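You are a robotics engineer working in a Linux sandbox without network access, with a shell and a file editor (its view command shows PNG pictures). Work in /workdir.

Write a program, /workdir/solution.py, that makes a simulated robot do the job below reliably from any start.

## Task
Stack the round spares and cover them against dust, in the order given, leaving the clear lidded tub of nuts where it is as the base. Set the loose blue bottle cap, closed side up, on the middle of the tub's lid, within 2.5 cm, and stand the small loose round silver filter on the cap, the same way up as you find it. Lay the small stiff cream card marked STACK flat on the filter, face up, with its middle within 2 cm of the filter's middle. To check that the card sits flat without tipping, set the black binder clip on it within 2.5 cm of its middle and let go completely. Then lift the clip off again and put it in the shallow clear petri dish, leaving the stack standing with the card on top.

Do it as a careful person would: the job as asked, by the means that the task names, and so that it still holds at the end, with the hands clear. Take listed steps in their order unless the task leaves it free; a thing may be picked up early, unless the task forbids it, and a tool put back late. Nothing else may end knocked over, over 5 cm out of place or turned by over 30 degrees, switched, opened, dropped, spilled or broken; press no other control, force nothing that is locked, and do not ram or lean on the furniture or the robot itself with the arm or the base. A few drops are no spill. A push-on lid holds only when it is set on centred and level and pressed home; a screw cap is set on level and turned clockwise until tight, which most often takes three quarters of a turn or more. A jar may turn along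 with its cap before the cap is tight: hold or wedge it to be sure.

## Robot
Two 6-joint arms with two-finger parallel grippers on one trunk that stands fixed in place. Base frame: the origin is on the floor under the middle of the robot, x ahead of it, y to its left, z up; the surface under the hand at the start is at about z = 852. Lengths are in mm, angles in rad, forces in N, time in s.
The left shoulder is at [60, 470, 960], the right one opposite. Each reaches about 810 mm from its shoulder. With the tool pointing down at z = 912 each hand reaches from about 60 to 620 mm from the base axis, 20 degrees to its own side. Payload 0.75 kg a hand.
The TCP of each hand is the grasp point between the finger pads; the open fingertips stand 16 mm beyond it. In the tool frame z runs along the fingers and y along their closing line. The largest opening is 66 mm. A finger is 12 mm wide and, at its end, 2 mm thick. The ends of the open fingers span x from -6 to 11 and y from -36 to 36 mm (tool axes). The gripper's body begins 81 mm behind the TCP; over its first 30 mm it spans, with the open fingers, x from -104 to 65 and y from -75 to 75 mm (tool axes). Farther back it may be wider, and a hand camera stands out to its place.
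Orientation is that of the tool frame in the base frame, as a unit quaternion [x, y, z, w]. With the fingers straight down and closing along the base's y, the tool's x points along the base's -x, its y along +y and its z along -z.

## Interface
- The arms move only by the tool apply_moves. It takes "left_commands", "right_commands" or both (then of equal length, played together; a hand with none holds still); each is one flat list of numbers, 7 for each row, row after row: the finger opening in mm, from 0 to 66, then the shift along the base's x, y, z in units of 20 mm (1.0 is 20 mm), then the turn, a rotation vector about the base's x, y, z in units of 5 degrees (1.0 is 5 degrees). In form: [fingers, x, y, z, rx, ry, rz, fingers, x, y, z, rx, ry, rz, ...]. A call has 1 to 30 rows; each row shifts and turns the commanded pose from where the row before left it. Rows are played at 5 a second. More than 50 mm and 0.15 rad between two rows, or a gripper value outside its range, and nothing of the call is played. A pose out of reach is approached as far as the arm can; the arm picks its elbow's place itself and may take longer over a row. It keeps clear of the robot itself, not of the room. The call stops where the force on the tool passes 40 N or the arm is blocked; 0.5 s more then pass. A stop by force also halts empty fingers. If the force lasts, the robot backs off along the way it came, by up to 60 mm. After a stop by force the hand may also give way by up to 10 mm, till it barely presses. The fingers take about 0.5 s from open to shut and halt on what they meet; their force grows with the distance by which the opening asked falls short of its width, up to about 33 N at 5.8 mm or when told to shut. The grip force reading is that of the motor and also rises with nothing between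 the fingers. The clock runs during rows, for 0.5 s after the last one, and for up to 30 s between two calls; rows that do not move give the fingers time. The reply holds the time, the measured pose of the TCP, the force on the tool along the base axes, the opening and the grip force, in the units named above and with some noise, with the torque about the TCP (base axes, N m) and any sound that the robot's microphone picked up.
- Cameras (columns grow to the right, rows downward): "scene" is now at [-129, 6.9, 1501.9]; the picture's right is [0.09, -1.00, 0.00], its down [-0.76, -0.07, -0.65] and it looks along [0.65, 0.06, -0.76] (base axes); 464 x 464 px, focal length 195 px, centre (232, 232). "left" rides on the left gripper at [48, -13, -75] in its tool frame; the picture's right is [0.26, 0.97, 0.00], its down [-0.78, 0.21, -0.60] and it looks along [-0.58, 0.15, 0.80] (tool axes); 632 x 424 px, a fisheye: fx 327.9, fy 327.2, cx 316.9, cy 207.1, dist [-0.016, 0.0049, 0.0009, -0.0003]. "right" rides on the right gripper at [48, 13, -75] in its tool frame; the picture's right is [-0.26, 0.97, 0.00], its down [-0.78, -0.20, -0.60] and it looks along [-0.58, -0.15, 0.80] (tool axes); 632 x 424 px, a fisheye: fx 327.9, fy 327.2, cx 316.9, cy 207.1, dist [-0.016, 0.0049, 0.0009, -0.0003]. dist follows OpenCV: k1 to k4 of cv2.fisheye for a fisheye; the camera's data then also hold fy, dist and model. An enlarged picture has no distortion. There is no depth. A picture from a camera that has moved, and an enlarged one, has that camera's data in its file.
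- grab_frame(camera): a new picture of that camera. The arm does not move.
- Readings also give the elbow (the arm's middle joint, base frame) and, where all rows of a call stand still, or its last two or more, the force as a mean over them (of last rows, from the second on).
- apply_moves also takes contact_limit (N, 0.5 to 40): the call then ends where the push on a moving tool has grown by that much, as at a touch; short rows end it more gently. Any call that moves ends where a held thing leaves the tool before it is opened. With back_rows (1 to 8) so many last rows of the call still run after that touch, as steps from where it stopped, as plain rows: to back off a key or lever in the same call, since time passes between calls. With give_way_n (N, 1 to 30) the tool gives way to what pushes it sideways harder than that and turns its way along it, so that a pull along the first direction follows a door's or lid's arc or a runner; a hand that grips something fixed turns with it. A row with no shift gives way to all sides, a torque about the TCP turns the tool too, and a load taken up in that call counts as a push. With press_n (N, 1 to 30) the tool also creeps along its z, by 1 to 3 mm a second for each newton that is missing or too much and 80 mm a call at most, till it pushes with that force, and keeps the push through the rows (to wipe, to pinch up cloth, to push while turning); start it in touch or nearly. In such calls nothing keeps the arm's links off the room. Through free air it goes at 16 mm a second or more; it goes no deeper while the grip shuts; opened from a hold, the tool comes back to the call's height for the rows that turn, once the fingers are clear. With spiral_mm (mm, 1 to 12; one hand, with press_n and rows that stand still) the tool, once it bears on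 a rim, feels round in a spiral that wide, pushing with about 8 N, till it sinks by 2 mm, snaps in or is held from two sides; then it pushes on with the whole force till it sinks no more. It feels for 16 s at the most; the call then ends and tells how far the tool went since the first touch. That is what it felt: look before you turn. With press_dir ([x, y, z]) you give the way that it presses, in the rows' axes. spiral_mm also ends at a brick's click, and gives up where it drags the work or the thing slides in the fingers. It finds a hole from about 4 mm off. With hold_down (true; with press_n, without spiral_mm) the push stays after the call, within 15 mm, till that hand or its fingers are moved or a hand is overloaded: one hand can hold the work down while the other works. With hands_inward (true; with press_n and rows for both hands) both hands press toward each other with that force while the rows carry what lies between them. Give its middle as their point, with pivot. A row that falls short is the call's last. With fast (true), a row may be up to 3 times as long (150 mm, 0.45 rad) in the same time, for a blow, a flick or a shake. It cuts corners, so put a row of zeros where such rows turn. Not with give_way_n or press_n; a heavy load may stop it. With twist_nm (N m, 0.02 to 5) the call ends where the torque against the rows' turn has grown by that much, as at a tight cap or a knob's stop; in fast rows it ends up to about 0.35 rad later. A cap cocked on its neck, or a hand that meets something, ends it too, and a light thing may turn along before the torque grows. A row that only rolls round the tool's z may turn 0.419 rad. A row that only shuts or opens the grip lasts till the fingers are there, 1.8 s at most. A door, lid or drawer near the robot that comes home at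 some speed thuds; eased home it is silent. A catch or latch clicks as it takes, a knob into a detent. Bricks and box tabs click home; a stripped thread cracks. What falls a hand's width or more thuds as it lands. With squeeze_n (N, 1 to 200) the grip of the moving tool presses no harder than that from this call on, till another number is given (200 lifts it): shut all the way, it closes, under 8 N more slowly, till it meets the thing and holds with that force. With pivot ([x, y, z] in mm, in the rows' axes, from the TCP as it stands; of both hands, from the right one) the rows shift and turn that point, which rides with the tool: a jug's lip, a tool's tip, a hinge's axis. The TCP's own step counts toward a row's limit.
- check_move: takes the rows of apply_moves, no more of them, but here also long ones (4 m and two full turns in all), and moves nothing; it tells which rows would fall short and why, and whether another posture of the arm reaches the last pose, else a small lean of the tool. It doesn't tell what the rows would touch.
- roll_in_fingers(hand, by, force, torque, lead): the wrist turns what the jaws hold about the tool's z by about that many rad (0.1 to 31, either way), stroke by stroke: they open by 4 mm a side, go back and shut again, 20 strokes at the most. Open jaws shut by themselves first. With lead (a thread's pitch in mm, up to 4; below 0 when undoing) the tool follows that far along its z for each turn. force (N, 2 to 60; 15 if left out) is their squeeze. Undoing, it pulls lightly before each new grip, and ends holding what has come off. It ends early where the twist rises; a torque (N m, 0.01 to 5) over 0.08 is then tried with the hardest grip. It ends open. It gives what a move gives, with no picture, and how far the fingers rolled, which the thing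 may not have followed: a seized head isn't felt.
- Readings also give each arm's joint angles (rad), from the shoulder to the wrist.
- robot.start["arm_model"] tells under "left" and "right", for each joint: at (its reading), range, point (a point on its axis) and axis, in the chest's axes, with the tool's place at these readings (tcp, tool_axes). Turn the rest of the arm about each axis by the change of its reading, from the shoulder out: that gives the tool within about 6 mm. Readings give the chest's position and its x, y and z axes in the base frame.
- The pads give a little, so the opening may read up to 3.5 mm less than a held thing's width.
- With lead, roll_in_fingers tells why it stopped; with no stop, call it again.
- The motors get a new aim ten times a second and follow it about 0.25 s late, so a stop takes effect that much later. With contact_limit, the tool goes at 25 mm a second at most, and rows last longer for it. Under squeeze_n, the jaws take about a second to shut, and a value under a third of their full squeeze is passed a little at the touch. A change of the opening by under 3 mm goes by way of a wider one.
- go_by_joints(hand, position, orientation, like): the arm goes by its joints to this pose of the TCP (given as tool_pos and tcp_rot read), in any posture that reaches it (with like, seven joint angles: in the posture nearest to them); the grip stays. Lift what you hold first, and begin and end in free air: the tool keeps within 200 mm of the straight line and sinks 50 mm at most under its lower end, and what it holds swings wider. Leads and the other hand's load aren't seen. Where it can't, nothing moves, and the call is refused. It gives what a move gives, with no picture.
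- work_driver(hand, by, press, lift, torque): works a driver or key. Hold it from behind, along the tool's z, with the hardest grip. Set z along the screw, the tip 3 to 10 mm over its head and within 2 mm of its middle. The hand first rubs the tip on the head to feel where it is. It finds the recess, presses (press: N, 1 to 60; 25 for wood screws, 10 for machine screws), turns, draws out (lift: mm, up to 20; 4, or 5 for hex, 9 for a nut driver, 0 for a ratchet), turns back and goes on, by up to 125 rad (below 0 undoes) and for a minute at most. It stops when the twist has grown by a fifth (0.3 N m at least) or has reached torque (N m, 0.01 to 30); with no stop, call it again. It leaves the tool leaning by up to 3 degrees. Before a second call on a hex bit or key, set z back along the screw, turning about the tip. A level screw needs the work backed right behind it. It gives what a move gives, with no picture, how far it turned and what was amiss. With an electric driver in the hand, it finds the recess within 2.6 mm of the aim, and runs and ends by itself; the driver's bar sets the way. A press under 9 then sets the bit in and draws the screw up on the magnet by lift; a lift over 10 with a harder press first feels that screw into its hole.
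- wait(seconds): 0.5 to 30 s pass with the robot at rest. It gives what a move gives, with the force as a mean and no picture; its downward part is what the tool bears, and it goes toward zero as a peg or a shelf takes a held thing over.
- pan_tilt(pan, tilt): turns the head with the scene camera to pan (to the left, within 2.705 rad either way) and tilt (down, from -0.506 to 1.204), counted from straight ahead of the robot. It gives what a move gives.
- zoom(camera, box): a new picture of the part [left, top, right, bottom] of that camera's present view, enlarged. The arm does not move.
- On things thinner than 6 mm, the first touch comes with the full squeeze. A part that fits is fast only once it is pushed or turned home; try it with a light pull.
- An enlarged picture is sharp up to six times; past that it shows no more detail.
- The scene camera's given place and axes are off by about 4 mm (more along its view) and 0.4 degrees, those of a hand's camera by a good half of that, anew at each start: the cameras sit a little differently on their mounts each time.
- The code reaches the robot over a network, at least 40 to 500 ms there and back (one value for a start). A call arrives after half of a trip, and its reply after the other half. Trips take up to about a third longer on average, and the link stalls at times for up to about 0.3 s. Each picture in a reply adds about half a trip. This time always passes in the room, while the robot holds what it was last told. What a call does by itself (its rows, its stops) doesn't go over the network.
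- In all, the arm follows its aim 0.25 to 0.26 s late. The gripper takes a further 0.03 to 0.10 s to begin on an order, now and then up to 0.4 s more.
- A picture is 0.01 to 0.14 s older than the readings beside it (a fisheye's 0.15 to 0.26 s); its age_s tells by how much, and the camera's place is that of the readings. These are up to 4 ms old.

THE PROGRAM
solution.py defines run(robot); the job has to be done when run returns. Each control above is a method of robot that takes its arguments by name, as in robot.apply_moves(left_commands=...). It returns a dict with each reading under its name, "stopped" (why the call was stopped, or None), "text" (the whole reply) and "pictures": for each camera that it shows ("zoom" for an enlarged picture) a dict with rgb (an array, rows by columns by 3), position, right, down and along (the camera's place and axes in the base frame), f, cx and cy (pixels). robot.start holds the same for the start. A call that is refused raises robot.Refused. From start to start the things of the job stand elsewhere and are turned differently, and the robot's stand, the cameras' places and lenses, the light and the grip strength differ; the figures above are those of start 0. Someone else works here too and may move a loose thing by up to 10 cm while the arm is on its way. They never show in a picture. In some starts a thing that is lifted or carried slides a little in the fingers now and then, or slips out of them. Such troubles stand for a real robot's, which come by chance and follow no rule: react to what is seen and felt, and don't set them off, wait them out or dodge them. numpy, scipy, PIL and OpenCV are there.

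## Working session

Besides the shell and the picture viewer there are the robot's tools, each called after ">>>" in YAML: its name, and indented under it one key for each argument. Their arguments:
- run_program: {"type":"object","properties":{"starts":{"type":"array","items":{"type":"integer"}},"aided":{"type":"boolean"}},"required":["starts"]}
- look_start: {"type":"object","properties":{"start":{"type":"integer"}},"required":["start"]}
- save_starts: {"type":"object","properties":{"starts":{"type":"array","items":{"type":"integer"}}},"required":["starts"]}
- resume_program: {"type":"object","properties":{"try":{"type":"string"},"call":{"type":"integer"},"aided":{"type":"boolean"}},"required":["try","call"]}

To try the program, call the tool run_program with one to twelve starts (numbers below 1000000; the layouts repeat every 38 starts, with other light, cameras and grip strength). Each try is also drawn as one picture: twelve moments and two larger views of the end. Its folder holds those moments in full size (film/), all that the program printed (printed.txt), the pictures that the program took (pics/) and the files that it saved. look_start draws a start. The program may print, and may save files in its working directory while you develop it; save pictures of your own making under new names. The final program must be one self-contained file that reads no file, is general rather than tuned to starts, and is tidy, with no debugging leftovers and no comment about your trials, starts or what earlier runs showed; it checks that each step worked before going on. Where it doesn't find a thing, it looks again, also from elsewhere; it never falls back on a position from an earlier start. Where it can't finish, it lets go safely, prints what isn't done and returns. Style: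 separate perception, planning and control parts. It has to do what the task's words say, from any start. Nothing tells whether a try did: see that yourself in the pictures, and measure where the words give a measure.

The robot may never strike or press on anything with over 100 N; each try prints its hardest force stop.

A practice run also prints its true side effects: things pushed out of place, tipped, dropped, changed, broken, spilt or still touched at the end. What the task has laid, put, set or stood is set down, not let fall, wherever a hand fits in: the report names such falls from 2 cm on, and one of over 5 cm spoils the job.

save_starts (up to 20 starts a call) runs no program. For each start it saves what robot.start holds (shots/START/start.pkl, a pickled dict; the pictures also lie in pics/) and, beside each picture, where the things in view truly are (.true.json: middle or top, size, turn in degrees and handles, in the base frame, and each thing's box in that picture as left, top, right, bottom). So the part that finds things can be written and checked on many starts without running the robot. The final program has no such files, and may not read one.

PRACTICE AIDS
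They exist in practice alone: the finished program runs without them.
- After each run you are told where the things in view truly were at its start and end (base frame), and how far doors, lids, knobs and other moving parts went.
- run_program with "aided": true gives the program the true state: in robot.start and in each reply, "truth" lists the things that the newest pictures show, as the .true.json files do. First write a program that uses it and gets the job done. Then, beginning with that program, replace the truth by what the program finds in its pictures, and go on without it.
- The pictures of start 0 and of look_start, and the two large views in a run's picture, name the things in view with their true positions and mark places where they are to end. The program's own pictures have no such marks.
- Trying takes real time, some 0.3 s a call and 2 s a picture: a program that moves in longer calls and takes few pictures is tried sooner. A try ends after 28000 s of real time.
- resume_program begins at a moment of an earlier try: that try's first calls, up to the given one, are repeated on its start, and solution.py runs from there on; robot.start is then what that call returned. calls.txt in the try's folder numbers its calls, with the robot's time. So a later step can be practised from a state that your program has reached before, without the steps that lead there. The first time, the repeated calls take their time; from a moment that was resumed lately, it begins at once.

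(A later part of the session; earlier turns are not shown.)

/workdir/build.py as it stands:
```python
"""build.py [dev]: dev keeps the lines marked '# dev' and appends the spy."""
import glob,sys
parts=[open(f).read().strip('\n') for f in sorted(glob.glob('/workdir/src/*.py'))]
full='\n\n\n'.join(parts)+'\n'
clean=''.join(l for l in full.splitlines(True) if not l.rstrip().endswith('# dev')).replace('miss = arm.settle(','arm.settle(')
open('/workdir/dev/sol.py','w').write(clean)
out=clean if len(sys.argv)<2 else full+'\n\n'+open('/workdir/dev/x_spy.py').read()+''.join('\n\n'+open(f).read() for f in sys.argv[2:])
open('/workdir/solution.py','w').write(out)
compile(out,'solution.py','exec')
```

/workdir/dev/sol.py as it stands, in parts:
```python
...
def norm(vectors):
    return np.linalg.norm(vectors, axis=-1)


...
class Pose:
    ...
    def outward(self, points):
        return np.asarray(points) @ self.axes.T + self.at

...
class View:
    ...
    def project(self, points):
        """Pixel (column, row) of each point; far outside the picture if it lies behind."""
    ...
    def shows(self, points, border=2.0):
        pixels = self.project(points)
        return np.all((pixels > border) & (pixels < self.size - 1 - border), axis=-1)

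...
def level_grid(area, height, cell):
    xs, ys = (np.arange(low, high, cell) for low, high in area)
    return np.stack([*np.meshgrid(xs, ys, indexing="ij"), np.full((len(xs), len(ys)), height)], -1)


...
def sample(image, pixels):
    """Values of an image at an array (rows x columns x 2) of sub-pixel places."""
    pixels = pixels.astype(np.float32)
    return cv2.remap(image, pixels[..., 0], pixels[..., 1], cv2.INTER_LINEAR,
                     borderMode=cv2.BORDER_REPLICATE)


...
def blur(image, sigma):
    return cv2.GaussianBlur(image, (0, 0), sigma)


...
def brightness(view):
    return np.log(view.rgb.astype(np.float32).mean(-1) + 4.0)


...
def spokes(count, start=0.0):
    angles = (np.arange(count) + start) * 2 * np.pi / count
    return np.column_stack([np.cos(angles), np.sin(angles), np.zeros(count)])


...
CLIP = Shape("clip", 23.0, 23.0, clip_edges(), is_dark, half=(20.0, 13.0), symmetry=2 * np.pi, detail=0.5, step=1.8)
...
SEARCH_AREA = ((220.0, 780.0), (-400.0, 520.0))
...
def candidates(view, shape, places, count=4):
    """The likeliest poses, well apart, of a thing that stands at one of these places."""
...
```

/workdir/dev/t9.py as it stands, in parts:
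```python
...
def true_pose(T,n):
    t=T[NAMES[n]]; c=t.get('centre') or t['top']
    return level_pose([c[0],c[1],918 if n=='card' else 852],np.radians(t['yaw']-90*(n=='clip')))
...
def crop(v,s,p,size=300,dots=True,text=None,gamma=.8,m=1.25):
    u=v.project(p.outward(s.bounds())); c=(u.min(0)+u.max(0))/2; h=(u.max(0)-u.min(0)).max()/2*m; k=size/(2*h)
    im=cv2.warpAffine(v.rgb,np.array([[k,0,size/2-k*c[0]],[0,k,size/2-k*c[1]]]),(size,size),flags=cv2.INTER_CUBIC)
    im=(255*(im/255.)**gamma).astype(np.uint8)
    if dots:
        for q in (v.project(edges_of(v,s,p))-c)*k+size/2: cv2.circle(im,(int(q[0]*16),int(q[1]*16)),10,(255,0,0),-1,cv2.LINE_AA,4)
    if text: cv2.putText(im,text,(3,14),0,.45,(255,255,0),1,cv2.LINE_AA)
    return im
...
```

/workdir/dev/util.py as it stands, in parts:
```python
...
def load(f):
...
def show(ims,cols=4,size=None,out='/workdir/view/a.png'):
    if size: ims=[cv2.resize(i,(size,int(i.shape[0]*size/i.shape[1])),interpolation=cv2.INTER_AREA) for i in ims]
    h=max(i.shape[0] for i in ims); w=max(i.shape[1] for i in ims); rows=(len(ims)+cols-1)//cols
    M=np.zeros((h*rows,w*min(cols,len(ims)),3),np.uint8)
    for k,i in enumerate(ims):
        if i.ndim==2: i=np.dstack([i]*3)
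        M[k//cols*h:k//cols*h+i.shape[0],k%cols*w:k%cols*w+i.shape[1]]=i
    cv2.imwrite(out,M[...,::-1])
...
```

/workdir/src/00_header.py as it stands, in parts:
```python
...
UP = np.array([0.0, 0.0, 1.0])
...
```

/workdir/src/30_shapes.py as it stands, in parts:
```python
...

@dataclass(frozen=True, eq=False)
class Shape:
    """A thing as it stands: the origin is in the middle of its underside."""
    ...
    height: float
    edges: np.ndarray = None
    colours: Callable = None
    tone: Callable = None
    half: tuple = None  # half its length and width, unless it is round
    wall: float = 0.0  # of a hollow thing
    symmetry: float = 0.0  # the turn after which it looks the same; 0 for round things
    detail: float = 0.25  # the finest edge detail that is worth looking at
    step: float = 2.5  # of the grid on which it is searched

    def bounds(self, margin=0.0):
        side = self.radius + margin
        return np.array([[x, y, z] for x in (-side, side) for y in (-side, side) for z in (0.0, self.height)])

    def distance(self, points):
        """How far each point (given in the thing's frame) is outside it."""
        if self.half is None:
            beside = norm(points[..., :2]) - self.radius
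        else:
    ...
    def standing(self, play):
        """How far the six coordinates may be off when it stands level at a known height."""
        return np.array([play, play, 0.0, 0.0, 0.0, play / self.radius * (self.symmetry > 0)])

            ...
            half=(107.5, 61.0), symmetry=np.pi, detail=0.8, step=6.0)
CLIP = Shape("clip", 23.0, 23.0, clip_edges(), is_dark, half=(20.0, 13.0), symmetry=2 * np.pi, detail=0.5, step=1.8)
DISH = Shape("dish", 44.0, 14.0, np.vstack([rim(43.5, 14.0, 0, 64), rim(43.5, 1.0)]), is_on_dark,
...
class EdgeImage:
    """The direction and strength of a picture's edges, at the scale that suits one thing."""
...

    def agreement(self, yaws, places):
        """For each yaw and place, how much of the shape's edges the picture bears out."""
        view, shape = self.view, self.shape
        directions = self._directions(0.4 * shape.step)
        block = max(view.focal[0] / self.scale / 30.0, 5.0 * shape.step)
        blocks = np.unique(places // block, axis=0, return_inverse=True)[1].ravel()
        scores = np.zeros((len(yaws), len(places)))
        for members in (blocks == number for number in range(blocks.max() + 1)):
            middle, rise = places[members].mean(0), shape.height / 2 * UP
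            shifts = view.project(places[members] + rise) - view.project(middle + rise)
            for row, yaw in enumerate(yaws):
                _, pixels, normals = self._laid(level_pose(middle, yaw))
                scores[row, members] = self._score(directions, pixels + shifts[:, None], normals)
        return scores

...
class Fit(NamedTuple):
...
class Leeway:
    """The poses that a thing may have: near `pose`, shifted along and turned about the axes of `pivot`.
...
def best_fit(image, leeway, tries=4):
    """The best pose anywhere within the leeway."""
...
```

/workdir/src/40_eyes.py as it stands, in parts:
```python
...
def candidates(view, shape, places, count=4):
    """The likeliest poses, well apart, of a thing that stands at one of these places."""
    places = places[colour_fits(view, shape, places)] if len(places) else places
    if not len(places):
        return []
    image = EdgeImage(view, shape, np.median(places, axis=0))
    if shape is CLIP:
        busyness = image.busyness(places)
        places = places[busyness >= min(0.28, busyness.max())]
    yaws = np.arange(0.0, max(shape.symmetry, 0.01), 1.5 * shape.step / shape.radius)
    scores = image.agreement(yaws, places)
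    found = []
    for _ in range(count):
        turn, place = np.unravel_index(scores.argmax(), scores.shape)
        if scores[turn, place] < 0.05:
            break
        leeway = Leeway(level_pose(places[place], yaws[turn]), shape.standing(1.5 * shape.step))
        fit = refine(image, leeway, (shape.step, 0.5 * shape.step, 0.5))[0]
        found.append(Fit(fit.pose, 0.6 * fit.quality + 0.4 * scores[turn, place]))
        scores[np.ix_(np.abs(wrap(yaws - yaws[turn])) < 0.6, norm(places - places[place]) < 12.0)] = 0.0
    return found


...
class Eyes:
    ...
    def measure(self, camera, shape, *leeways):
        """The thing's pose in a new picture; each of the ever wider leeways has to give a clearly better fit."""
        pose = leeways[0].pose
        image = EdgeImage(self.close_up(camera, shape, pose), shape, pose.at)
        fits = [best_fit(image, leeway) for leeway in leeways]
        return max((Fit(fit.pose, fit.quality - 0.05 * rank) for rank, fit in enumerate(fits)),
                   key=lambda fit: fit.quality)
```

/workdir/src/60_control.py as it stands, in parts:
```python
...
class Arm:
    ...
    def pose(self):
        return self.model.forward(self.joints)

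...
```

View /workdir/view/a.png

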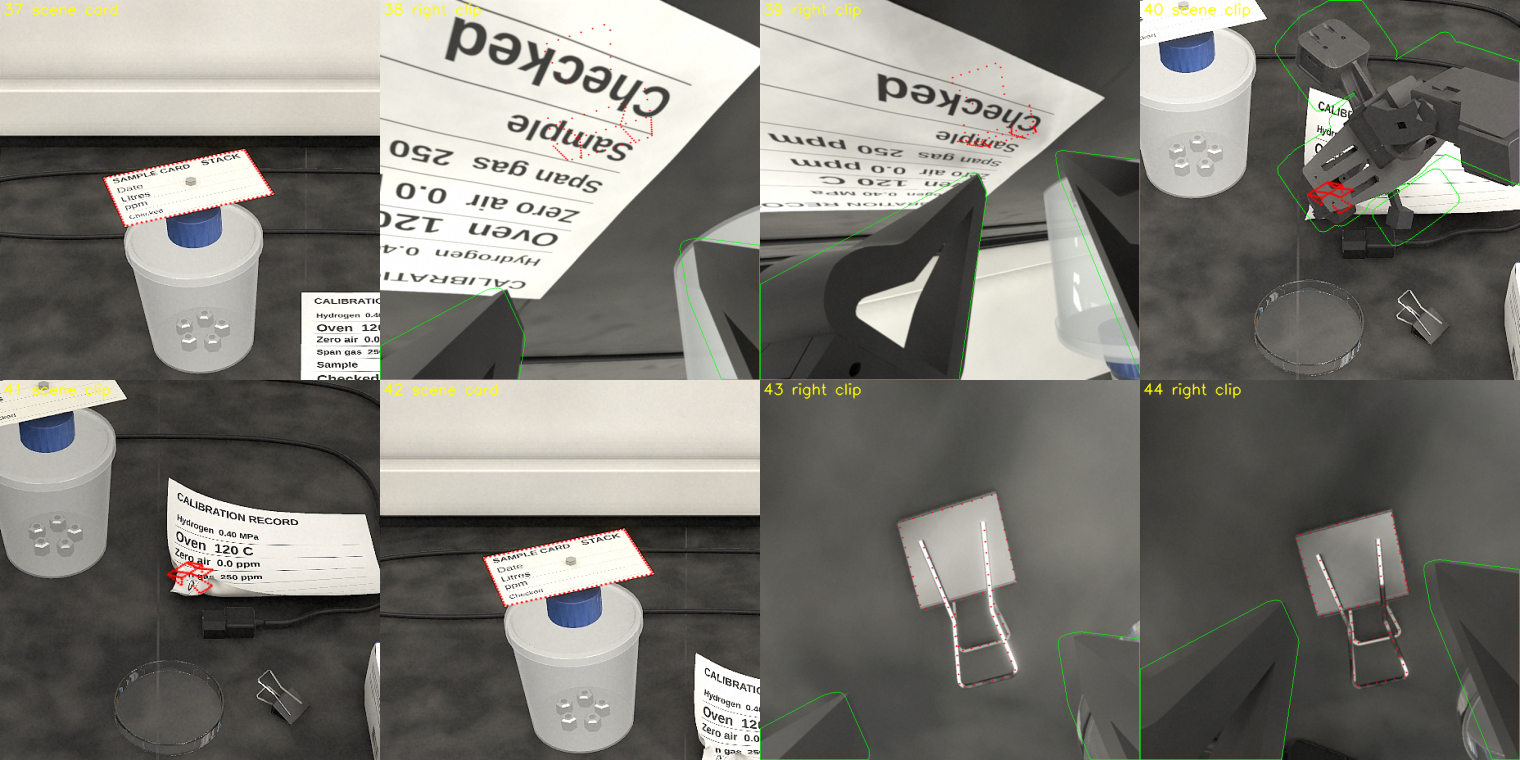

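```bash
cd /workdir/dev && ls ../runs/*/views.pkl | wc -l; ls ../runs | cut -d_ -f1 | sort | uniq -c; du -sh ../runs; df -h /workdir | tail -1
cat > t31.py <<'E'
from t9 import *
P=np.array([(x,y,2+9.3*(x+19.4)/19.4) for x in np.arange(-17.5,-2,1.5) for y in np.arange(-10.5,10.6,1.5)])
def feats(v,p):
    im=blur(np.log(v.rgb.astype(np.float32).mean(-1)+4),0.8)
    s=sample(im,v.project(p.outward(P))[None])[0]
    ring=sample(im,v.project(p.outward(np.r_[30*spokes(24),36*spokes(24,.5)]))[None])[0]
    q=np.percentile(s,[8,30,50,70,92])
    return [q[2]-q[0],q[3]-q[1],q[3]-np.percentile(ring,60),np.exp(q[3]),np.exp(np.percentile(ring,60))]
out=[]
for f in sorted(glob.glob('../runs/*/views.pkl')):
    try: d=load(f); tiles=d['survey']; T=d['looks'][0]['truth']; tp=true_pose(T,'clip')
    except Exception as e: print(f,repr(e)); continue
    G=level_grid(SEARCH_AREA,852.,CLIP.step).reshape(-1,3)
    mid=G+CLIP.height/2*UP
    best=np.argmin([np.abs(v.project(mid)-v.size/2).max(-1) for v in tiles],axis=0)
    F=[(fit,v) for k,v in enumerate(tiles) for fit in candidates(v,CLIP,G[(best==k)&v.shows(mid)])]
    F.sort(key=lambda a:-a[0].quality)
    good=[a for a in F if norm(a[0].pose.at-tp.at)<14][:1]; bad=[a for a in F if norm(a[0].pose.at-tp.at)>=25][:3]
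    print(f[8:-10],*['%s %.2f %s %s'%(t,a.quality,a.pose.at[:2].round(),np.array(feats(v,a.pose))) for t,L in(('T',good),('F',bad)) for a,v in L if t=='T' or a.quality>.24],sep=' | ',flush=True)
    out+=[(f[8:-10],t,a.quality,crop(v,CLIP,a.pose,150,dots=False,text='%s %s %.2f'%(f[17:-10],t,a.quality))) for t,L in(('T',good),('F',bad[:1])) for a,v in L]
show([o[3] for o in out],10)
E
timeout 560 python3 t31.py
```

```text
30
      1 003
      2 004
      2 005
      1 006
      2 007
      1 008
     12 009
      1 010
      1 011
      8 012
      4 013
      8 014
     12 015
4.3G	../runs
/dev/vda        252G  5.9G   76G   8% /
010_start0 | T 0.48 [483. -30.] [  0.08   0.12   0.69 154.83  77.54] | F 0.45 [ 556. -347.] [  0.36   0.31   0.31 138.09 101.24] | F 0.41 [ 583. -343.] [ 0.07  0.04 -0.42 42.71 65.19] | F 0.40 [775. 477.] [  0.22   0.06  -0.45 119.41 186.76]
011_start0 | T 0.39 [483. -30.] [  0.1    0.1    0.68 155.05  78.29] | F 0.47 [ 559. -346.] [  0.34   0.27  -0.17 129.66 153.06] | F 0.44 [ 546. -346.] [  0.41   0.26   0.14 132.92 115.66] | F 0.42 [764. 478.] [  0.07   0.04  -0.19 143.26 173.55]
012_start0 | T 0.65 [483. -29.] [ 0.03  0.02  0.62 99.76 53.86] | F 0.32 [715. -67.] [  0.77   0.21   0.05 231.65 220.24] | F 0.31 [727. 510.] [  0.06   0.08   0.15 220.57 189.09] | F 0.29 [251.  13.] [  0.55   0.02   0.05 167.75 160.02]
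012_start1 | T 0.44 [ 499. -124.] [ 0.07  0.12  0.06 57.2  53.64] | F 0.33 [ 716. -123.] [  0.81   0.25   0.13 241.25 212.59] | F 0.33 [750. 510.] [  0.65   0.51   0.25 201.   157.02] | F 0.30 [681. 468.] [  0.46   0.66  -0.45 100.51 157.51]
012_start12 | T 0.45 [ 459. -122.] [ 0.06  0.18  0.11 46.33 41.5 ] | F 0.30 [ 667. -122.] [  0.98   0.27   0.   240.3  239.39] | F 0.29 [631. 470.] [  0.17   0.5   -0.73  78.62 162.68] | F 0.29 [630. 484.] [  0.23   0.61  -0.72  87.73 180.55]
012_start2 | T 0.62 [480. -85.] [ 0.04  0.04  0.37 74.99 51.63] | F 0.32 [716. -69.] [  1.58   1.38   0.15 230.48 198.99] | F 0.30 [712. -53.] [  0.69   0.04   0.06 232.58 219.63] | F 0.30 [680. 521.] [  0.59   0.62  -0.59  87.74 158.89]
012_start21 | T 0.40 [ 635. -259.] [ 0.32  0.22  0.49 54.56 33.58] | F 0.30 [718. -74.] [  1.41   0.48   0.03 197.21 191.45] | F 0.29 [715. -55.] [  0.56   0.12   0.02 194.59 191.22] | F 0.29 [683. 519.] [  0.48   0.61  -0.36  99.03 141.36]
012_start53 | T 0.39 [ 518. -128.] [ 0.14  0.19 -0.1  45.59 50.44] | F 0.30 [717. -65.] [  0.55   0.12   0.02 236.57 230.86] | F 0.29 [ 588. -250.] [  0.5    0.57   0.18 102.86  85.76] | F 0.28 [ 583. -265.] [  0.58   0.7   -0.16 124.01 145.78]
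012_start7 | F 0.31 [ 763. -126.] [  0.6    0.17   0.04 232.89 223.32] | F 0.28 [735. 464.] [  0.47   0.14  -0.21 117.58 145.44] | F 0.27 [ 628. -329.] [  0.48   0.68  -0.1  113.87 125.98]
012_start9 | T 0.42 [ 451. -118.] [ 0.15  0.26  0.19 45.24 37.34] | F 0.34 [755. -76.] [  0.43   0.14   0.1  208.86 188.59] | F 0.32 [ 619. -273.] [  0.6    0.53  -0.13 116.89 132.97] | F 0.29 [729. 517.] [  0.5    0.06  -0.22 107.14 133.91]
014_start0 | T 0.66 [483. -28.] [ 0.03  0.02  0.61 99.6  53.93] | F 0.34 [713. -67.] [  0.54   0.22   0.12 231.55 206.25] | F 0.29 [727. 510.] [  0.06   0.1    0.19 224.34 186.17] | F 0.28 [781. 214.] [  1.07   0.46  -0.02 216.92 221.46]
014_start1 | T 0.44 [ 500. -125.] [ 0.08  0.1   0.04 55.04 52.91] | F 0.34 [ 717. -123.] [  0.85   0.25   0.1  240.65 218.19] | F 0.31 [238. -51.] [  0.71   0.43   0.42 160.91 105.97] | F 0.31 [752. 511.] [  0.67   0.54   0.23 207.4  165.07]
014_start12 | T 0.44 [ 462. -123.] [ 0.07  0.19  0.09 46.57 42.6 ] | F 0.30 [ 667. -122.] [  0.92   0.26   0.   240.22 239.48] | F 0.28 [737. 519.] [  0.58   0.17   0.08 170.81 158.39] | F 0.28 [712. 439.] [  0.97   0.55   0.2  220.2  180.56]
014_start2 | T 0.59 [479. -84.] [ 0.05  0.04  0.37 75.05 51.68] | F 0.33 [703. 519.] [  0.86   0.62  -0.25 147.11 188.89] | F 0.32 [712. -70.] [  1.14   0.36   0.15 231.65 199.7 ] | F 0.30 [712. -53.] [  1.08   0.04   0.17 232.77 195.45]
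014_start21 | T 0.45 [ 636. -259.] [ 0.43  0.23  0.48 53.93 33.45] | F 0.33 [717. -74.] [  0.71   0.24   0.08 198.28 183.03] | F 0.29 [716. -56.] [  0.5    0.07   0.02 195.13 191.34] | F 0.29 [684. 519.] [  0.47   0.61  -0.34  98.93 138.84]
014_start53 | T 0.43 [ 520. -128.] [ 0.12  0.23 -0.05 46.85 49.48] | F 0.29 [240.  15.] [  0.36   0.03   0.2  165.17 135.54] | F 0.29 [719. -65.] [  0.49   0.12   0.04 235.66 225.59] | F 0.29 [765. 500.] [  1.02   0.58   0.15 219.87 189.95]
014_start7 | F 0.28 [ 611. -223.] [ 0.83  0.27 -0.55 38.06 65.91] | F 0.28 [736. 465.] [  0.61   0.06  -0.23 118.87 148.94] | F 0.26 [285. -52.] [  0.82   0.07   0.02 151.46 148.34]
014_start9 | T 0.43 [ 449. -120.] [ 0.15  0.16  0.08 39.85 36.62] | F 0.32 [755. -75.] [  0.93   0.21   0.12 208.36 184.74] | F 0.31 [729. 517.] [  0.12   0.06  -0.21 107.31 131.91] | F 0.31 [ 618. -273.] [  0.62   0.54  -0.06 123.7  131.58]
015_start1 | T 0.44 [ 499. -124.] [ 0.07  0.1   0.05 55.27 52.44] | F 0.34 [750. 510.] [  0.65   0.52   0.25 199.9  155.12] | F 0.32 [ 716. -122.] [  1.2    0.3    0.02 240.88 236.86] | F 0.31 [681. 468.] [  0.46   0.68  -0.43 102.32 158.07]
015_start10 | T 0.50 [ 393. -107.] [ 0.2   0.08 -0.02 35.5  36.23] | F 0.36 [569. -27.] [  1.64   1.07  -0.   196.01 196.51] | F 0.34 [567. -31.] [  1.66   1.07  -0.04 190.66 198.59] | F 0.31 [636. 521.] [  0.14   0.16  -1.15  53.   167.28]
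015_start13 | T 0.41 [420. -94.] [ 0.14  0.17  0.06 47.45 44.5 ] | F 0.41 [567. -24.] [  1.75   1.05  -0.03 209.58 215.78] | F 0.34 [566. -13.] [  1.64   0.86   0.22 182.85 146.06] | F 0.31 [618. -59.] [  1.69   0.94   0.   212.64 212.12]
015_start19 | T 0.36 [473. -68.] [ 0.1   0.11 -0.12 42.54 47.77] | F 0.34 [711. -72.] [  0.89   0.4    0.16 213.81 182.01] | F 0.33 [678. 522.] [  0.32   0.56  -0.78  67.24 147.02] | F 0.30 [247.  12.] [  0.58   0.02   0.08 160.16 148.5 ]
015_start2 | T 0.60 [480. -84.] [ 0.05  0.04  0.37 75.08 51.82] | F 0.34 [713. -69.] [  1.27   0.36   0.13 231.32 203.39] | F 0.32 [613. -14.] [  1.36   0.74   0.1  221.55 200.53] | F 0.29 [250.  15.] [  0.24   0.03   0.06 141.29 132.99]
015_start20 | T 0.68 [ 412. -109.] [  0.24   0.06   0.83 121.76  52.91] | F 0.40 [557. -28.] [  1.63   0.73  -0.01 232.37 234.81] | F 0.29 [622. 522.] [  0.13   0.12  -1.01  69.48 191.64] | F 0.28 [ 754. -289.] [ 0.67  0.66 -0.45 27.34 42.96]
015_start25 | T 0.40 [ 555. -188.] [  0.09   0.14  -1.38  34.52 137.02] | F 0.31 [717. -74.] [  0.8    0.18   0.06 232.68 219.59] | F 0.31 [252.  10.] [  0.51   0.04   0.05 167.91 159.32] | F 0.29 [687. 520.] [  0.57   0.72  -0.3  118.12 159.25]
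015_start27 | T 0.41 [509. -61.] [ 0.21  0.08 -0.42 32.69 49.55] | F 0.36 [717. -73.] [  0.77   0.29   0.06 242.81 229.18] | F 0.31 [251.  10.] [  0.5    0.03   0.08 196.91 182.37] | F 0.30 [ 580. -274.] [  0.52   0.45  -0.16 119.5  139.88]
015_start29 | T 0.41 [ 477. -119.] [ 0.08  0.11  0.1  45.29 40.9 ] | F 0.30 [678. 519.] [  0.47   0.68  -0.41  94.92 143.1 ] | F 0.30 [711. -74.] [  0.78   0.23   0.1  211.11 190.14] | F 0.28 [247.   9.] [  0.69   0.04   0.07 145.8  135.49]
015_start3 | T 0.56 [ 418. -162.] [ 0.04  0.05  0.4  73.93 49.41] | F 0.31 [ 710. -123.] [  0.91   0.26   0.07 255.25 238.18] | F 0.31 [747. 509.] [  0.63   0.49   0.21 237.6  191.78] | F 0.30 [679. 467.] [  0.54   0.62  -0.35 130.67 185.09]
015_start33 | T 0.58 [491. -27.] [ 0.11  0.05  0.4  79.78 53.5 ] | F 0.36 [755. -29.] [  0.83   0.38   0.17 236.25 200.27] | F 0.31 [758.  -6.] [  1.6    0.46   0.21 235.07 190.87] | F 0.30 [ 621. -232.] [  1.1    0.53  -0.36  85.47 122.08]
015_start6 | T 0.48 [ 537. -156.] [ 0.12  0.29  0.01 46.59 46.06] | F 0.32 [775. 515.] [  0.52   0.05   0.03 165.65 161.5 ] | F 0.31 [ 761. -127.] [  1.43   0.72   0.01 222.34 219.24] | F 0.30 [ 759. -150.] [  1.27   0.33   0.01 223.25 219.94]
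```

View /workdir/view/a.png

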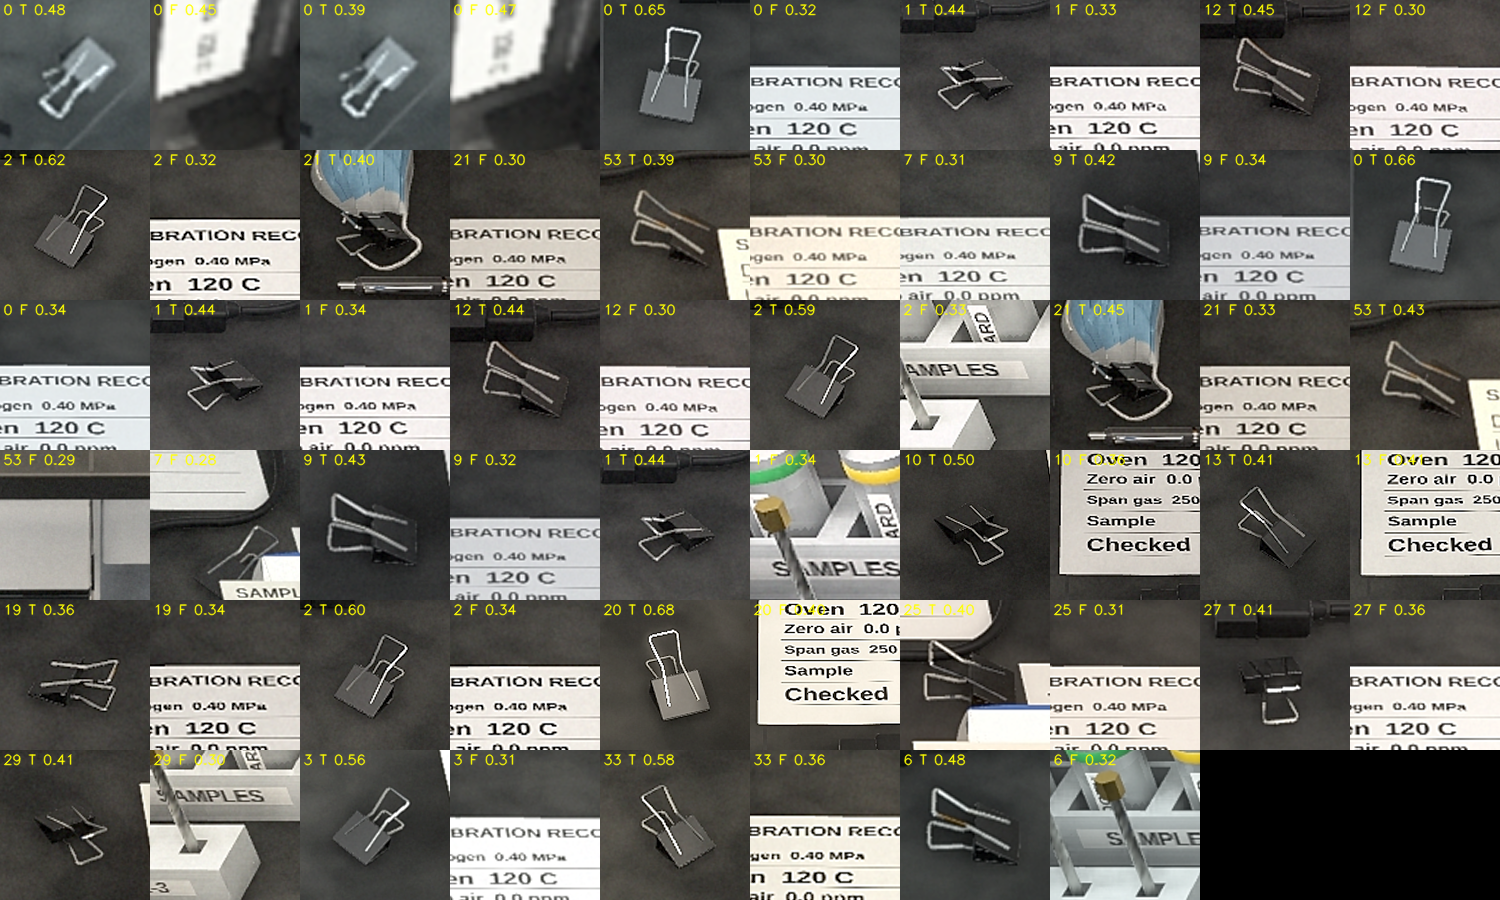

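```bash
cd /workdir && python3 - <<'E'
import re
p='src/30_shapes.py'; s=open(p).read()
s=s.replace('''@dataclass(frozen=True, eq=False)
class Shape:''','''CLIP_PLATE = np.array([(x, y, 11.3 + 0.48 * x) for x in np.arange(-17.5, -2.0, 1.5) for y in np.arange(-10.5, 11.0, 1.5)])


@dataclass(frozen=True, eq=False)
class Shape:''')
s=s.replace('''    step: float = 2.5  # of the grid on which it is searched
''','''    step: float = 2.5  # of the grid on which it is searched
    plain: np.ndarray = None  # points of a face that has one even shade
''')
s=s.replace('''half=(20.0, 13.0), symmetry=2 * np.pi, detail=0.5, step=1.8)''','''half=(20.0, 13.0), symmetry=2 * np.pi, detail=0.5, step=1.8,
             plain=CLIP_PLATE)''')
s=s.replace('''    def agreement(self, yaws, places):''','''    def plainness(self, pose):
        """1, or less if there are dark marks on the thing's plain face: print has edges that suit any shape."""
        if self.shape.plain is None:
            return 1.0
        pixels = self.view.project(pose.outward(self.shape.plain))[None]
        shades = sample(blur(brightness(self.view), 0.8), pixels)[sample(self.visible, pixels) > 0]
        return np.clip(1.3 - np.ptp(np.percentile(shades, (8, 50))), 0.4, 1.0) if len(shades) else 1.0

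    def agreement(self, yaws, places):''')
open(p,'w').write(s)
p='src/40_eyes.py'; s=open(p).read()
s=s.replace('''Fit(fit.pose, 0.6 * fit.quality + 0.4 * scores[turn, place]))''','''Fit(fit.pose, (0.6 * fit.quality + 0.4 * scores[turn, place]) * image.plainness(fit.pose)))''')
s=s.replace('''Fit(fit.pose, fit.quality - 0.05 * rank)''','''Fit(fit.pose, fit.quality * image.plainness(fit.pose) - 0.05 * rank)''')
open(p,'w').write(s)
E
python3 build.py dev; cd dev; cat > t32.py <<'E'
from t9 import *
ims=[]
for f in sorted(glob.glob('../runs/01[45]*/views.pkl')):
    d=load(f); o=[]
    for i,l in enumerate(d['looks']):
        if l['shape']!='clip': continue
        v=l['view']; im=EdgeImage(v,CLIP,l['pose'].at); fit=best_fit(im,Leeway(l['pose'],CLIP.standing(3.)+[0,0,1.5,0,0,0]),2)
        pl=im.plainness(fit.pose)
        if fit.quality>.3 and pl<.97:
            o.append('%d %s q%.2f p%.2f'%(i,v.camera,fit.quality,pl)); ims.append(crop(v,CLIP,fit.pose,180,text='%s %d %.2f %.2f'%(f[17:-10],i,fit.quality,pl)))
    print(f[8:-10],sum(l['shape']=='clip' for l in d['looks']),o,flush=True)
show(ims[:48],8)
E
timeout 560 python3 t32.py
```

```text
014_start0 19 ['47 left q0.67 p0.70', '60 left q0.49 p0.89']
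014_start1 109 ['47 left q0.45 p0.40', '52 left q0.58 p0.84', '57 left q0.49 p0.40', '62 left q0.60 p0.73', '66 left q0.59 p0.40', '67 left q0.53 p0.40', '72 left q0.67 p0.62', '76 left q0.55 p0.40', '77 left q0.57 p0.40', '82 left q0.56 p0.72', '92 left q0.57 p0.89', '96 left q0.56 p0.40', '97 left q0.62 p0.40', '107 left q0.48 p0.40', '112 left q0.56 p0.88', '117 left q0.50 p0.40', '123 left q0.57 p0.92', '127 left q0.55 p0.40', '132 left q0.62 p0.91', '142 left q0.64 p0.92', '152 left q0.54 p0.83']
014_start12 27 ['53 left q0.56 p0.96', '55 left q0.46 p0.83', '57 left q0.58 p0.72', '59 left q0.65 p0.40', '65 left q0.45 p0.88', '66 left q0.77 p0.81', '70 left q0.56 p0.95']
014_start2 9 []
014_start21 35 ['26 scene q0.50 p0.85', '27 right q0.49 p0.61', '34 right q0.50 p0.40', '38 scene q0.53 p0.73', '39 right q0.46 p0.40', '40 right q0.44 p0.96']
014_start53 27 ['34 scene q0.44 p0.63', '35 right q0.70 p0.87', '36 right q0.67 p0.52', '37 right q0.71 p0.48']
014_start7 43 ['30 right q0.70 p0.86', '31 right q0.67 p0.82', '74 left q0.55 p0.95', '95 left q0.63 p0.90', '96 left q0.50 p0.97', '100 left q0.57 p0.61', '102 left q0.67 p0.60']
014_start9 19 ['43 left q0.64 p0.54', '52 scene q0.48 p0.90', '56 left q0.70 p0.78', '62 left q0.61 p0.75']
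015_start1 18 ['56 left q0.60 p0.75', '61 left q0.50 p0.95']
015_start10 26 ['41 right q0.77 p0.89', '42 right q0.70 p0.40', '43 right q0.64 p0.40', '50 left q0.55 p0.97', '67 left q0.54 p0.96']
015_start13 30 ['36 scene q0.45 p0.40', '39 right q0.40 p0.41', '46 right q0.69 p0.86', '47 right q0.63 p0.49', '48 right q0.71 p0.49', '57 left q0.65 p0.93', '70 left q0.49 p0.95']
015_start19 17 ['40 left q0.53 p0.93', '57 left q0.56 p0.96']
015_start2 1 []
015_start20 26 ['48 left q0.58 p0.77', '50 left q0.64 p0.40', '52 left q0.62 p0.50', '54 left q0.65 p0.40', '60 left q0.52 p0.49', '61 left q0.49 p0.77', '67 left q0.60 p0.49']
015_start25 26 ['41 right q0.54 p0.91', '42 right q0.69 p0.89', '43 right q0.69 p0.89', '52 left q0.65 p0.60', '54 left q0.45 p0.90', '63 left q0.56 p0.97', '65 left q0.49 p0.96']
015_start27 38 ['86 left q0.47 p0.91']
015_start29 26 ['58 left q0.52 p0.89', '60 left q0.42 p0.50', '62 left q0.54 p0.47', '64 left q0.62 p0.40', '66 scene q0.46 p0.91', '70 left q0.41 p0.40', '71 left q0.63 p0.40']
015_start3 18 ['43 left q0.69 p0.92', '58 left q0.65 p0.93']
015_start33 26 ['39 right q0.78 p0.83', '41 right q0.75 p0.79', '52 left q0.63 p0.92', '65 left q0.54 p0.96', '67 left q0.62 p0.96']
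015_start6 26 ['44 scene q0.38 p0.48', '45 right q0.58 p0.81', '46 right q0.67 p0.40', '47 right q0.62 p0.40']
```

View /workdir/view/a.png

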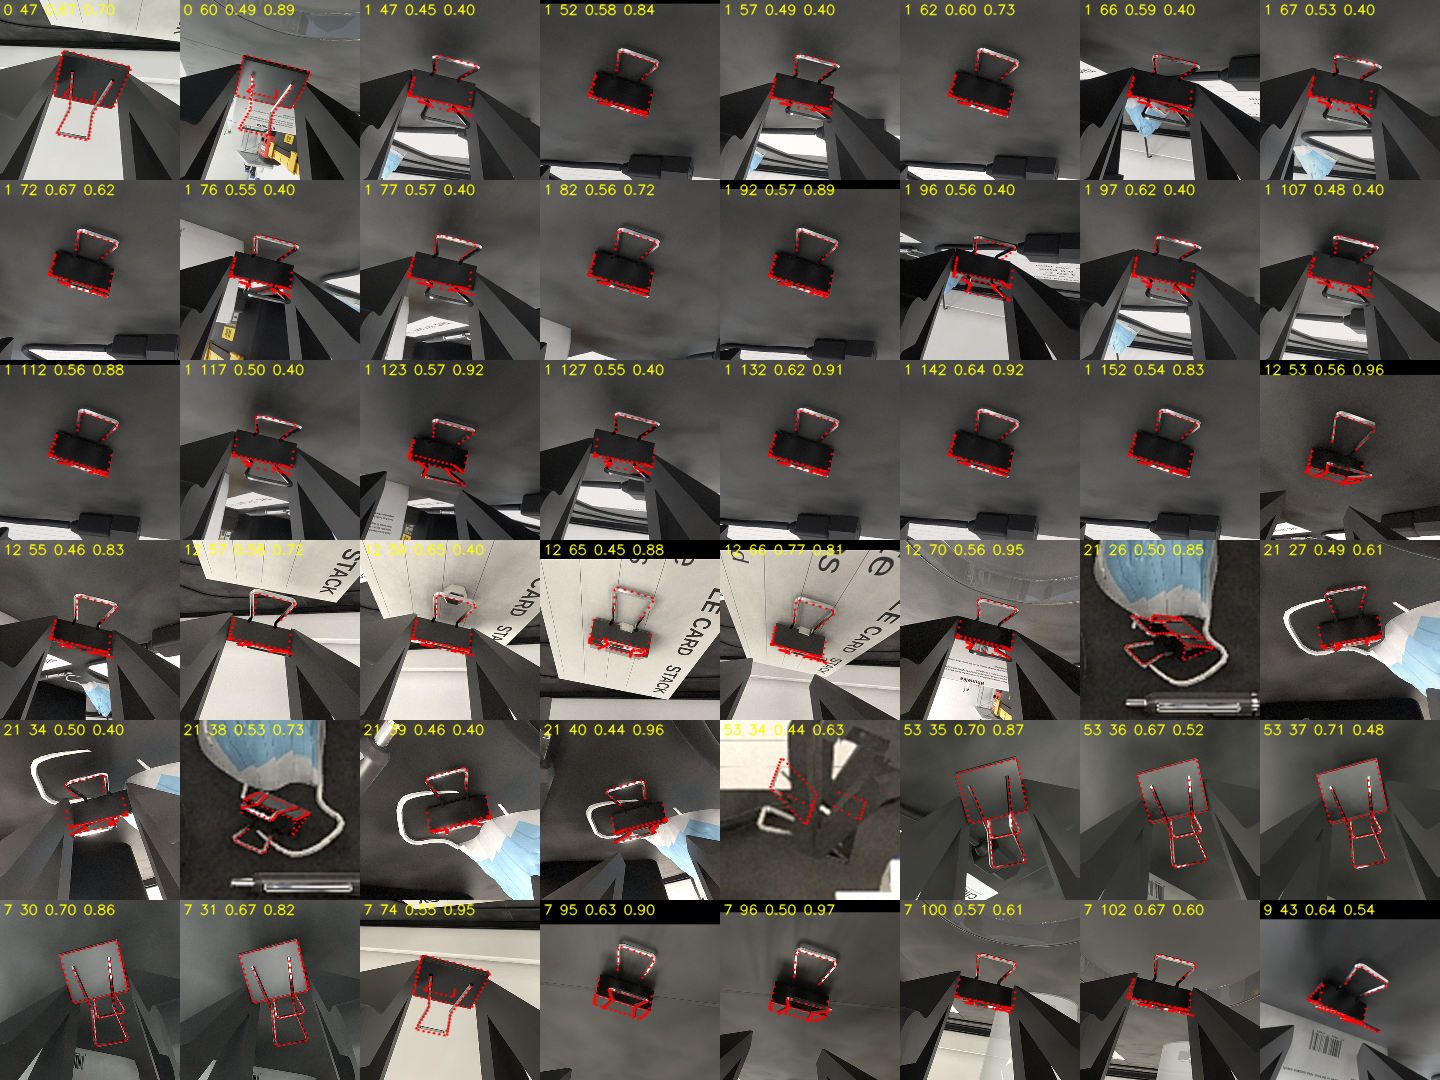

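```bash
cd /workdir && python3 - <<'E'
p='src/40_eyes.py'; s=open(p).read()
s=s.replace('''Fit(fit.pose, fit.quality * image.plainness(fit.pose) - 0.05 * rank)''','''Fit(fit.pose, fit.quality - 0.05 * rank)''')
open(p,'w').write(s)
E
python3 build.py dev; cd dev; sed -i "s#'../runs/\*/views.pkl'#'../runs/01[45]*/views.pkl'#; s#a.quality>.24#a.quality>.2#" t31.py; timeout 560 python3 t31.py | sed 's/\] \[[^]]*\]/]/g'
```

```text
014_start0 | T 0.66 [483. -28.] | F 0.29 [727. 510.] | F 0.27 [713. -67.] | F 0.26 [781. 163.]
014_start1 | T 0.44 [ 500. -125.] | F 0.26 [683. 469.] | F 0.22 [ 569. -314.] | F 0.21 [401. 255.]
014_start12 | T 0.44 [ 462. -123.] | F 0.27 [630. 481.] | F 0.27 [631. 470.] | F 0.22 [330. 154.]
014_start2 | T 0.59 [479. -84.] | F 0.25 [432. 325.] | F 0.22 [442. 309.] | F 0.22 [249.  13.]
014_start21 | T 0.39 [ 636. -259.] | F 0.26 [732. 508.] | F 0.25 [733. 505.] | F 0.24 [684. 519.]
014_start53 | T 0.43 [ 520. -128.] | F 0.28 [240.  15.] | F 0.26 [253.  15.] | F 0.24 [220.  -9.]
014_start7 | F 0.26 [ 762. -106.] | F 0.24 [736. 476.] | F 0.22 [519. 278.]
014_start9 | T 0.43 [ 449. -120.] | F 0.31 [729. 517.] | F 0.24 [780. 438.] | F 0.23 [748. 512.]
015_start1 | T 0.44 [ 499. -124.] | F 0.26 [681. 468.] | F 0.22 [750. 510.] | F 0.21 [400. 255.]
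015_start10 | T 0.50 [ 393. -107.] | F 0.31 [636. 521.] | F 0.25 [ 501. -363.] | F 0.24 [ 542. -250.]
015_start13 | T 0.41 [420. -94.] | F 0.29 [743. 445.] | F 0.28 [ 539. -251.] | F 0.25 [ 499. -363.]
015_start19 | T 0.36 [473. -68.] | F 0.32 [678. 522.] | F 0.24 [717. -93.] | F 0.23 [728. 512.]
015_start2 | T 0.60 [480. -84.] | F 0.29 [250.  15.] | F 0.25 [731. 513.] | F 0.24 [433. 327.]
015_start20 | T 0.68 [ 412. -109.] | F 0.29 [622. 522.] | F 0.24 [734. 474.] | F 0.23 [684. 164.]
015_start25 | T 0.40 [ 555. -188.] | F 0.24 [252.  10.] | F 0.24 [649. 242.] | F 0.22 [687. 520.]
015_start27 | T 0.41 [509. -61.] | F 0.25 [732. 508.] | F 0.25 [251.  10.] | F 0.24 [ 580. -274.]
015_start29 | T 0.41 [ 477. -119.] | F 0.26 [678. 519.] | F 0.25 [729. 506.] | F 0.25 [717. -95.]
015_start3 | T 0.56 [ 418. -162.] | F 0.28 [ 708. -105.] | F 0.23 [604. 518.] | F 0.23 [679. 467.]
015_start33 | T 0.58 [491. -27.] | F 0.25 [ 628. -208.] | F 0.24 [780. 495.] | F 0.22 [ 626. -214.]
015_start6 | T 0.48 [ 537. -156.] | F 0.29 [733. 479.] | F 0.26 [ 757. -108.] | F 0.25 [775. 515.]
```

```bash
cd /workdir && grep -n -B6 -A8 MISHAP runs/015_start6/log.txt | cut -c1-220; echo; grep -n -B7 -A3 MISHAP runs/015_start27/log.txt | cut -c1-250
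```

```text
37-[80 t166 v15] width 35.60
38-[83 t172 v16] TRUE lifted ('filter', ([392.0, 200.0, 904.0], 97.0, 4, [892.0, 916.0])) ('cap', ([644.0, 91.0, 987.0], -76.0, 0, [974.0, 1000.0]))
39-[84 t172 v17] held filter 0.65 [-0.35 -0.67  0.3 ] [-0.21 -0.9   0.24] 35.60
40-[84 t172 v17] place filter 1.62
41-[86 t180 v18] close cap 0.70 [-1.44  0.15  0.57] 0.00
42-[87 t180 v19] held filter 0.61 [-0.29 -0.12 -1.24] [ 0.13  0.25 -0.08] 35.60
43:[90 t188 v19] MISHAP the left arm was stopped: stopped in row 3 (left hand): the force on the tool passed its limit at 40 N (the readings are from after the stop); the commanded pose is now the measured one
44-[91 t188 v20] TRUE mishap ('filter', ([653.0, 84.0, 1012.0], 134.0, 3, [1000.0, 1024.0])) ('cap', ([644.0, 91.0, 987.0], -76.0, 0, [974.0, 1000.0]))
45-[93 t195 v21] scene cap 0.76 [-0.53  0.14  0.  ] 0.00
46-[93 t195 v21] place filter 1.28
47-[95 t202 v22] close cap 0.52 [-0.74  0.81  0.9 ] 0.00
48-[96 t202 v23] held filter 0.63 [-0.12 -0.11  0.34] [ 0.13  0.08 -0.1 ] 35.60
49-[103 t216 v23] settle 6.17
50-[104 t216 v24] close cap 0.46 [-0.41 -0.25  0.23] 0.00
51-[105 t216 v25] held filter 0.58 [-0.18  0.14  0.38] [ 0.06  0.03 -0.06] 35.60

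36-[81 t156 v15] eased [0.53 0.42 0.26]
37-[82 t158 v15] width 35.60
38-[85 t164 v16] TRUE lifted ('filter', ([480.0, 219.0, 901.0], -175.0, 3, [889.0, 913.0])) ('cap', ([651.0, 93.0, 987.0], -91.0, 0, [974.0, 1000.0]))
39-[86 t164 v17] held filter 0.46 [0.71 0.11 2.  ] [ 0.1  -4.01 -0.09] 35.60
40-[86 t164 v17] place filter 1.92
41-[89 t172 v18] close cap 0.61 [-1.83  0.33  0.49] 0.00
42-[90 t172 v19] held filter 0.52 [ 0.54 -0.01 -1.4 ] [ 0.02  3.37 -0.02] 35.60
43:[91 t174 v19] MISHAP the left arm was stopped: stopped in row 4 (left hand): the force on the tool passed its limit at 40 N (the readings are from after the stop); the commanded pose is now the measured one
44-[92 t174 v20] TRUE mishap ('filter', ([673.0, 83.0, 1032.0], 155.0, 6, [1019.0, 1045.0])) ('cap', ([651.0, 93.0, 987.0], -91.0, 0, [974.0, 1000.0]))
45-[94 t182 v21] scene cap 0.77 [-0.14 -0.03  0.  ] 0.00
46-[94 t182 v21] place filter 1.13
--
85-[154 t299 v43] dipped [-3.24 -0.28 -0.74]
86-[155 t301 v43] width 25.10
87-[158 t305 v44] TRUE lifted ('clip', ([505.0, -61.0, 896.0], -102.0, 3, [888.0, 903.0])) ('card', ([644.0, 96.0, 1023.0], -61.0, 0, [1022.0, 1023.0]))
88-[159 t305 v45] held clip 0.42 [ 0.67 -0.21  0.68] [-0.12 -0.13 -0.12] 25.10
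89-[159 t305 v45] place clip 1.68
90-[161 t313 v46] close card 0.80 [-2.17  0.1   0.88] -0.02
91-[162 t313 v47] held clip 0.50 [ 0.31 -0.39 -1.22] [ 0.02  0.04 -0.14] 24.90
92:[166 t320 v47] MISHAP the left arm was stopped: stopped in row 3 (left hand): the force on the tool passed its limit at 40 N (the readings are from after the stop); the commanded pose is now the measured one
93-[167 t320 v48] TRUE mishap ('clip', ([658.0, 89.0, 1034.0], -122.0, 2, [1027.0, 1041.0])) ('card', ([644.0, 96.0, 1023.0], -61.0, 0, [1022.0, 1023.0]))
94:[168 t322 v48] MISHAP the left arm was stopped: stopped in row 3 (left hand): the force on the tool passed its limit at 40 N (the readings are from after the stop); the commanded pose is now the measured one
95-[169 t322 v49] TRUE mishap ('clip', ([655.0, 91.0, 1059.0], -122.0, 3, [1051.0, 1066.0])) ('card', ([644.0, 96.0, 1023.0], -61.0, 0, [1022.0, 1023.0]))
96-[171 t329 v50] scene card 0.73 [-0.03  0.03  0.  ] 0.02
97-[171 t329 v50] place clip 1.47
98:[172 t332 v50] MISHAP the left arm was stopped: stopped in row 11 (left hand): the held thing left the tool; the commanded pose is now the measured one
99-[173 t332 v51] TRUE mishap ('clip', ([390.0, 316.0, 858.0], -127.0, 0, [852.0, 864.0])) ('card', ([644.0, 96.0, 1023.0], -61.0, 0, [1022.0, 1023.0]))
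100-[175 t335 v52] scene card 0.72 [-0.04  0.01  0.  ] -0.06
101-[175 t335 v52] place clip 1.48
102-[177 t342 v53] close card 0.82 [-2.22 -0.08  0.53] -0.12
103-[178 t342 v54] held clip 0.01 [-0.01  0.01 -0.13] [-0.   -0.01 -0.  ] 0.00
104:[178 t342 v54] MISHAP the clip has slipped out of the fingers
105-[179 t342 v55] TRUE mishap ('clip', ([390.0, 316.0, 858.0], -127.0, 0, [852.0, 864.0])) ('card', ([644.0, 96.0, 1023.0], -61.0, 0, [1022.0, 1023.0]))
106-[181 t349 v55] search clip scene [(np.float64(0.33), [719.0, -74.0, 852.0]), (np.float64(0.33), [652.0, 124.0, 1023.0]), (np.float64(0.32), [662.0, 106.0, 1023.0])]
107-[190 t349 v55] search clip scene [(np.float64(0.49), [392.0, 315.0, 852.0]), (np.float64(0.34), [717.0, -73.0, 852.0]), (np.float64(0.3), [251.0, 10.0, 852.0])]
--
117-[207 t397 v60] held clip 0.50 [ 0.93 -0.03  0.68] [-0.78 -4.64 -1.33] 25.50
118-[207 t397 v60] place clip inf
119-[209 t401 v61] held clip 0.54 [-0.33  0.41  0.07] [-0.18  0.05  0.01] 25.50
120-[211 t408 v61] settle 0.40
121-[212 t408 v62] held clip 0.61 [-0.42  0.24  0.12] [-0.1   0.19  0.01] 25.50
122-[213 t414 v62] eased [ 0.62 -0.72  2.  ]
123-[214 t414 v63] TRUE down ('clip', ([391.0, 315.0, 859.0], -128.0, 3, [851.0, 866.0])) ('card', ([644.0, 96.0, 1023.0], -61.0, 0, [1022.0, 1023.0]))
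124:[215 t416 v63] MISHAP the clip could not be set on the card as it was held
125-[216 t416 v64] TRUE mishap ('clip', ([391.0, 315.0, 858.0], -128.0, 0, [852.0, 864.0])) ('card', ([644.0, 96.0, 1023.0], -61.0, 0, [1022.0, 1023.0]))
126-[221 t434 v65] scene clip 0.55 [-0.3   1.09  0.  ] -1.89
127-[222 t434 v66] scene card 0.73 [-0.01 -0.    0.  ] 0.01
--
138-[239 t477 v71] close card 0.74 [-1.94 -0.14  0.91] -0.20
139-[240 t477 v72] held clip 0.61 [-0.07  0.4   0.17] [-0.07  0.17  0.04] 25.50
140-[242 t482 v72] settle 0.98
141-[243 t482 v73] close card 0.69 [-0.21  0.4   0.16] -0.13
142-[244 t482 v74] held clip 0.54 [ 0.42 -0.12  0.29] [-0.18 -0.01  0.15] 25.50
143-[245 t486 v74] eased [0.51 0.85 1.94]
144-[246 t486 v75] TRUE down ('clip', ([646.0, 99.0, 1029.0], -128.0, 0, [1023.0, 1036.0])) ('card', ([639.0, 99.0, 1023.0], -61.0, 0, [1023.0, 1024.0]))
145:[248 t490 v75] MISHAP the left arm was stopped: stopped in row 6 (left hand): the force on the tool passed its limit at 40 N (the readings are from after the stop); the commanded pose is now the measured one
146-[249 t490 v76] TRUE mishap ('clip', ([646.0, 99.0, 1029.0], -128.0, 0, [1022.0, 1035.0])) ('card', ([642.0, 97.0, 1023.0], -61.0, 0, [1022.0, 1023.0]))
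147-[251 t495 v77] scene clip 0.53 [ 1.7  -0.04  0.  ] -3.12
148-[251 t495 v77] DONE clip card
```

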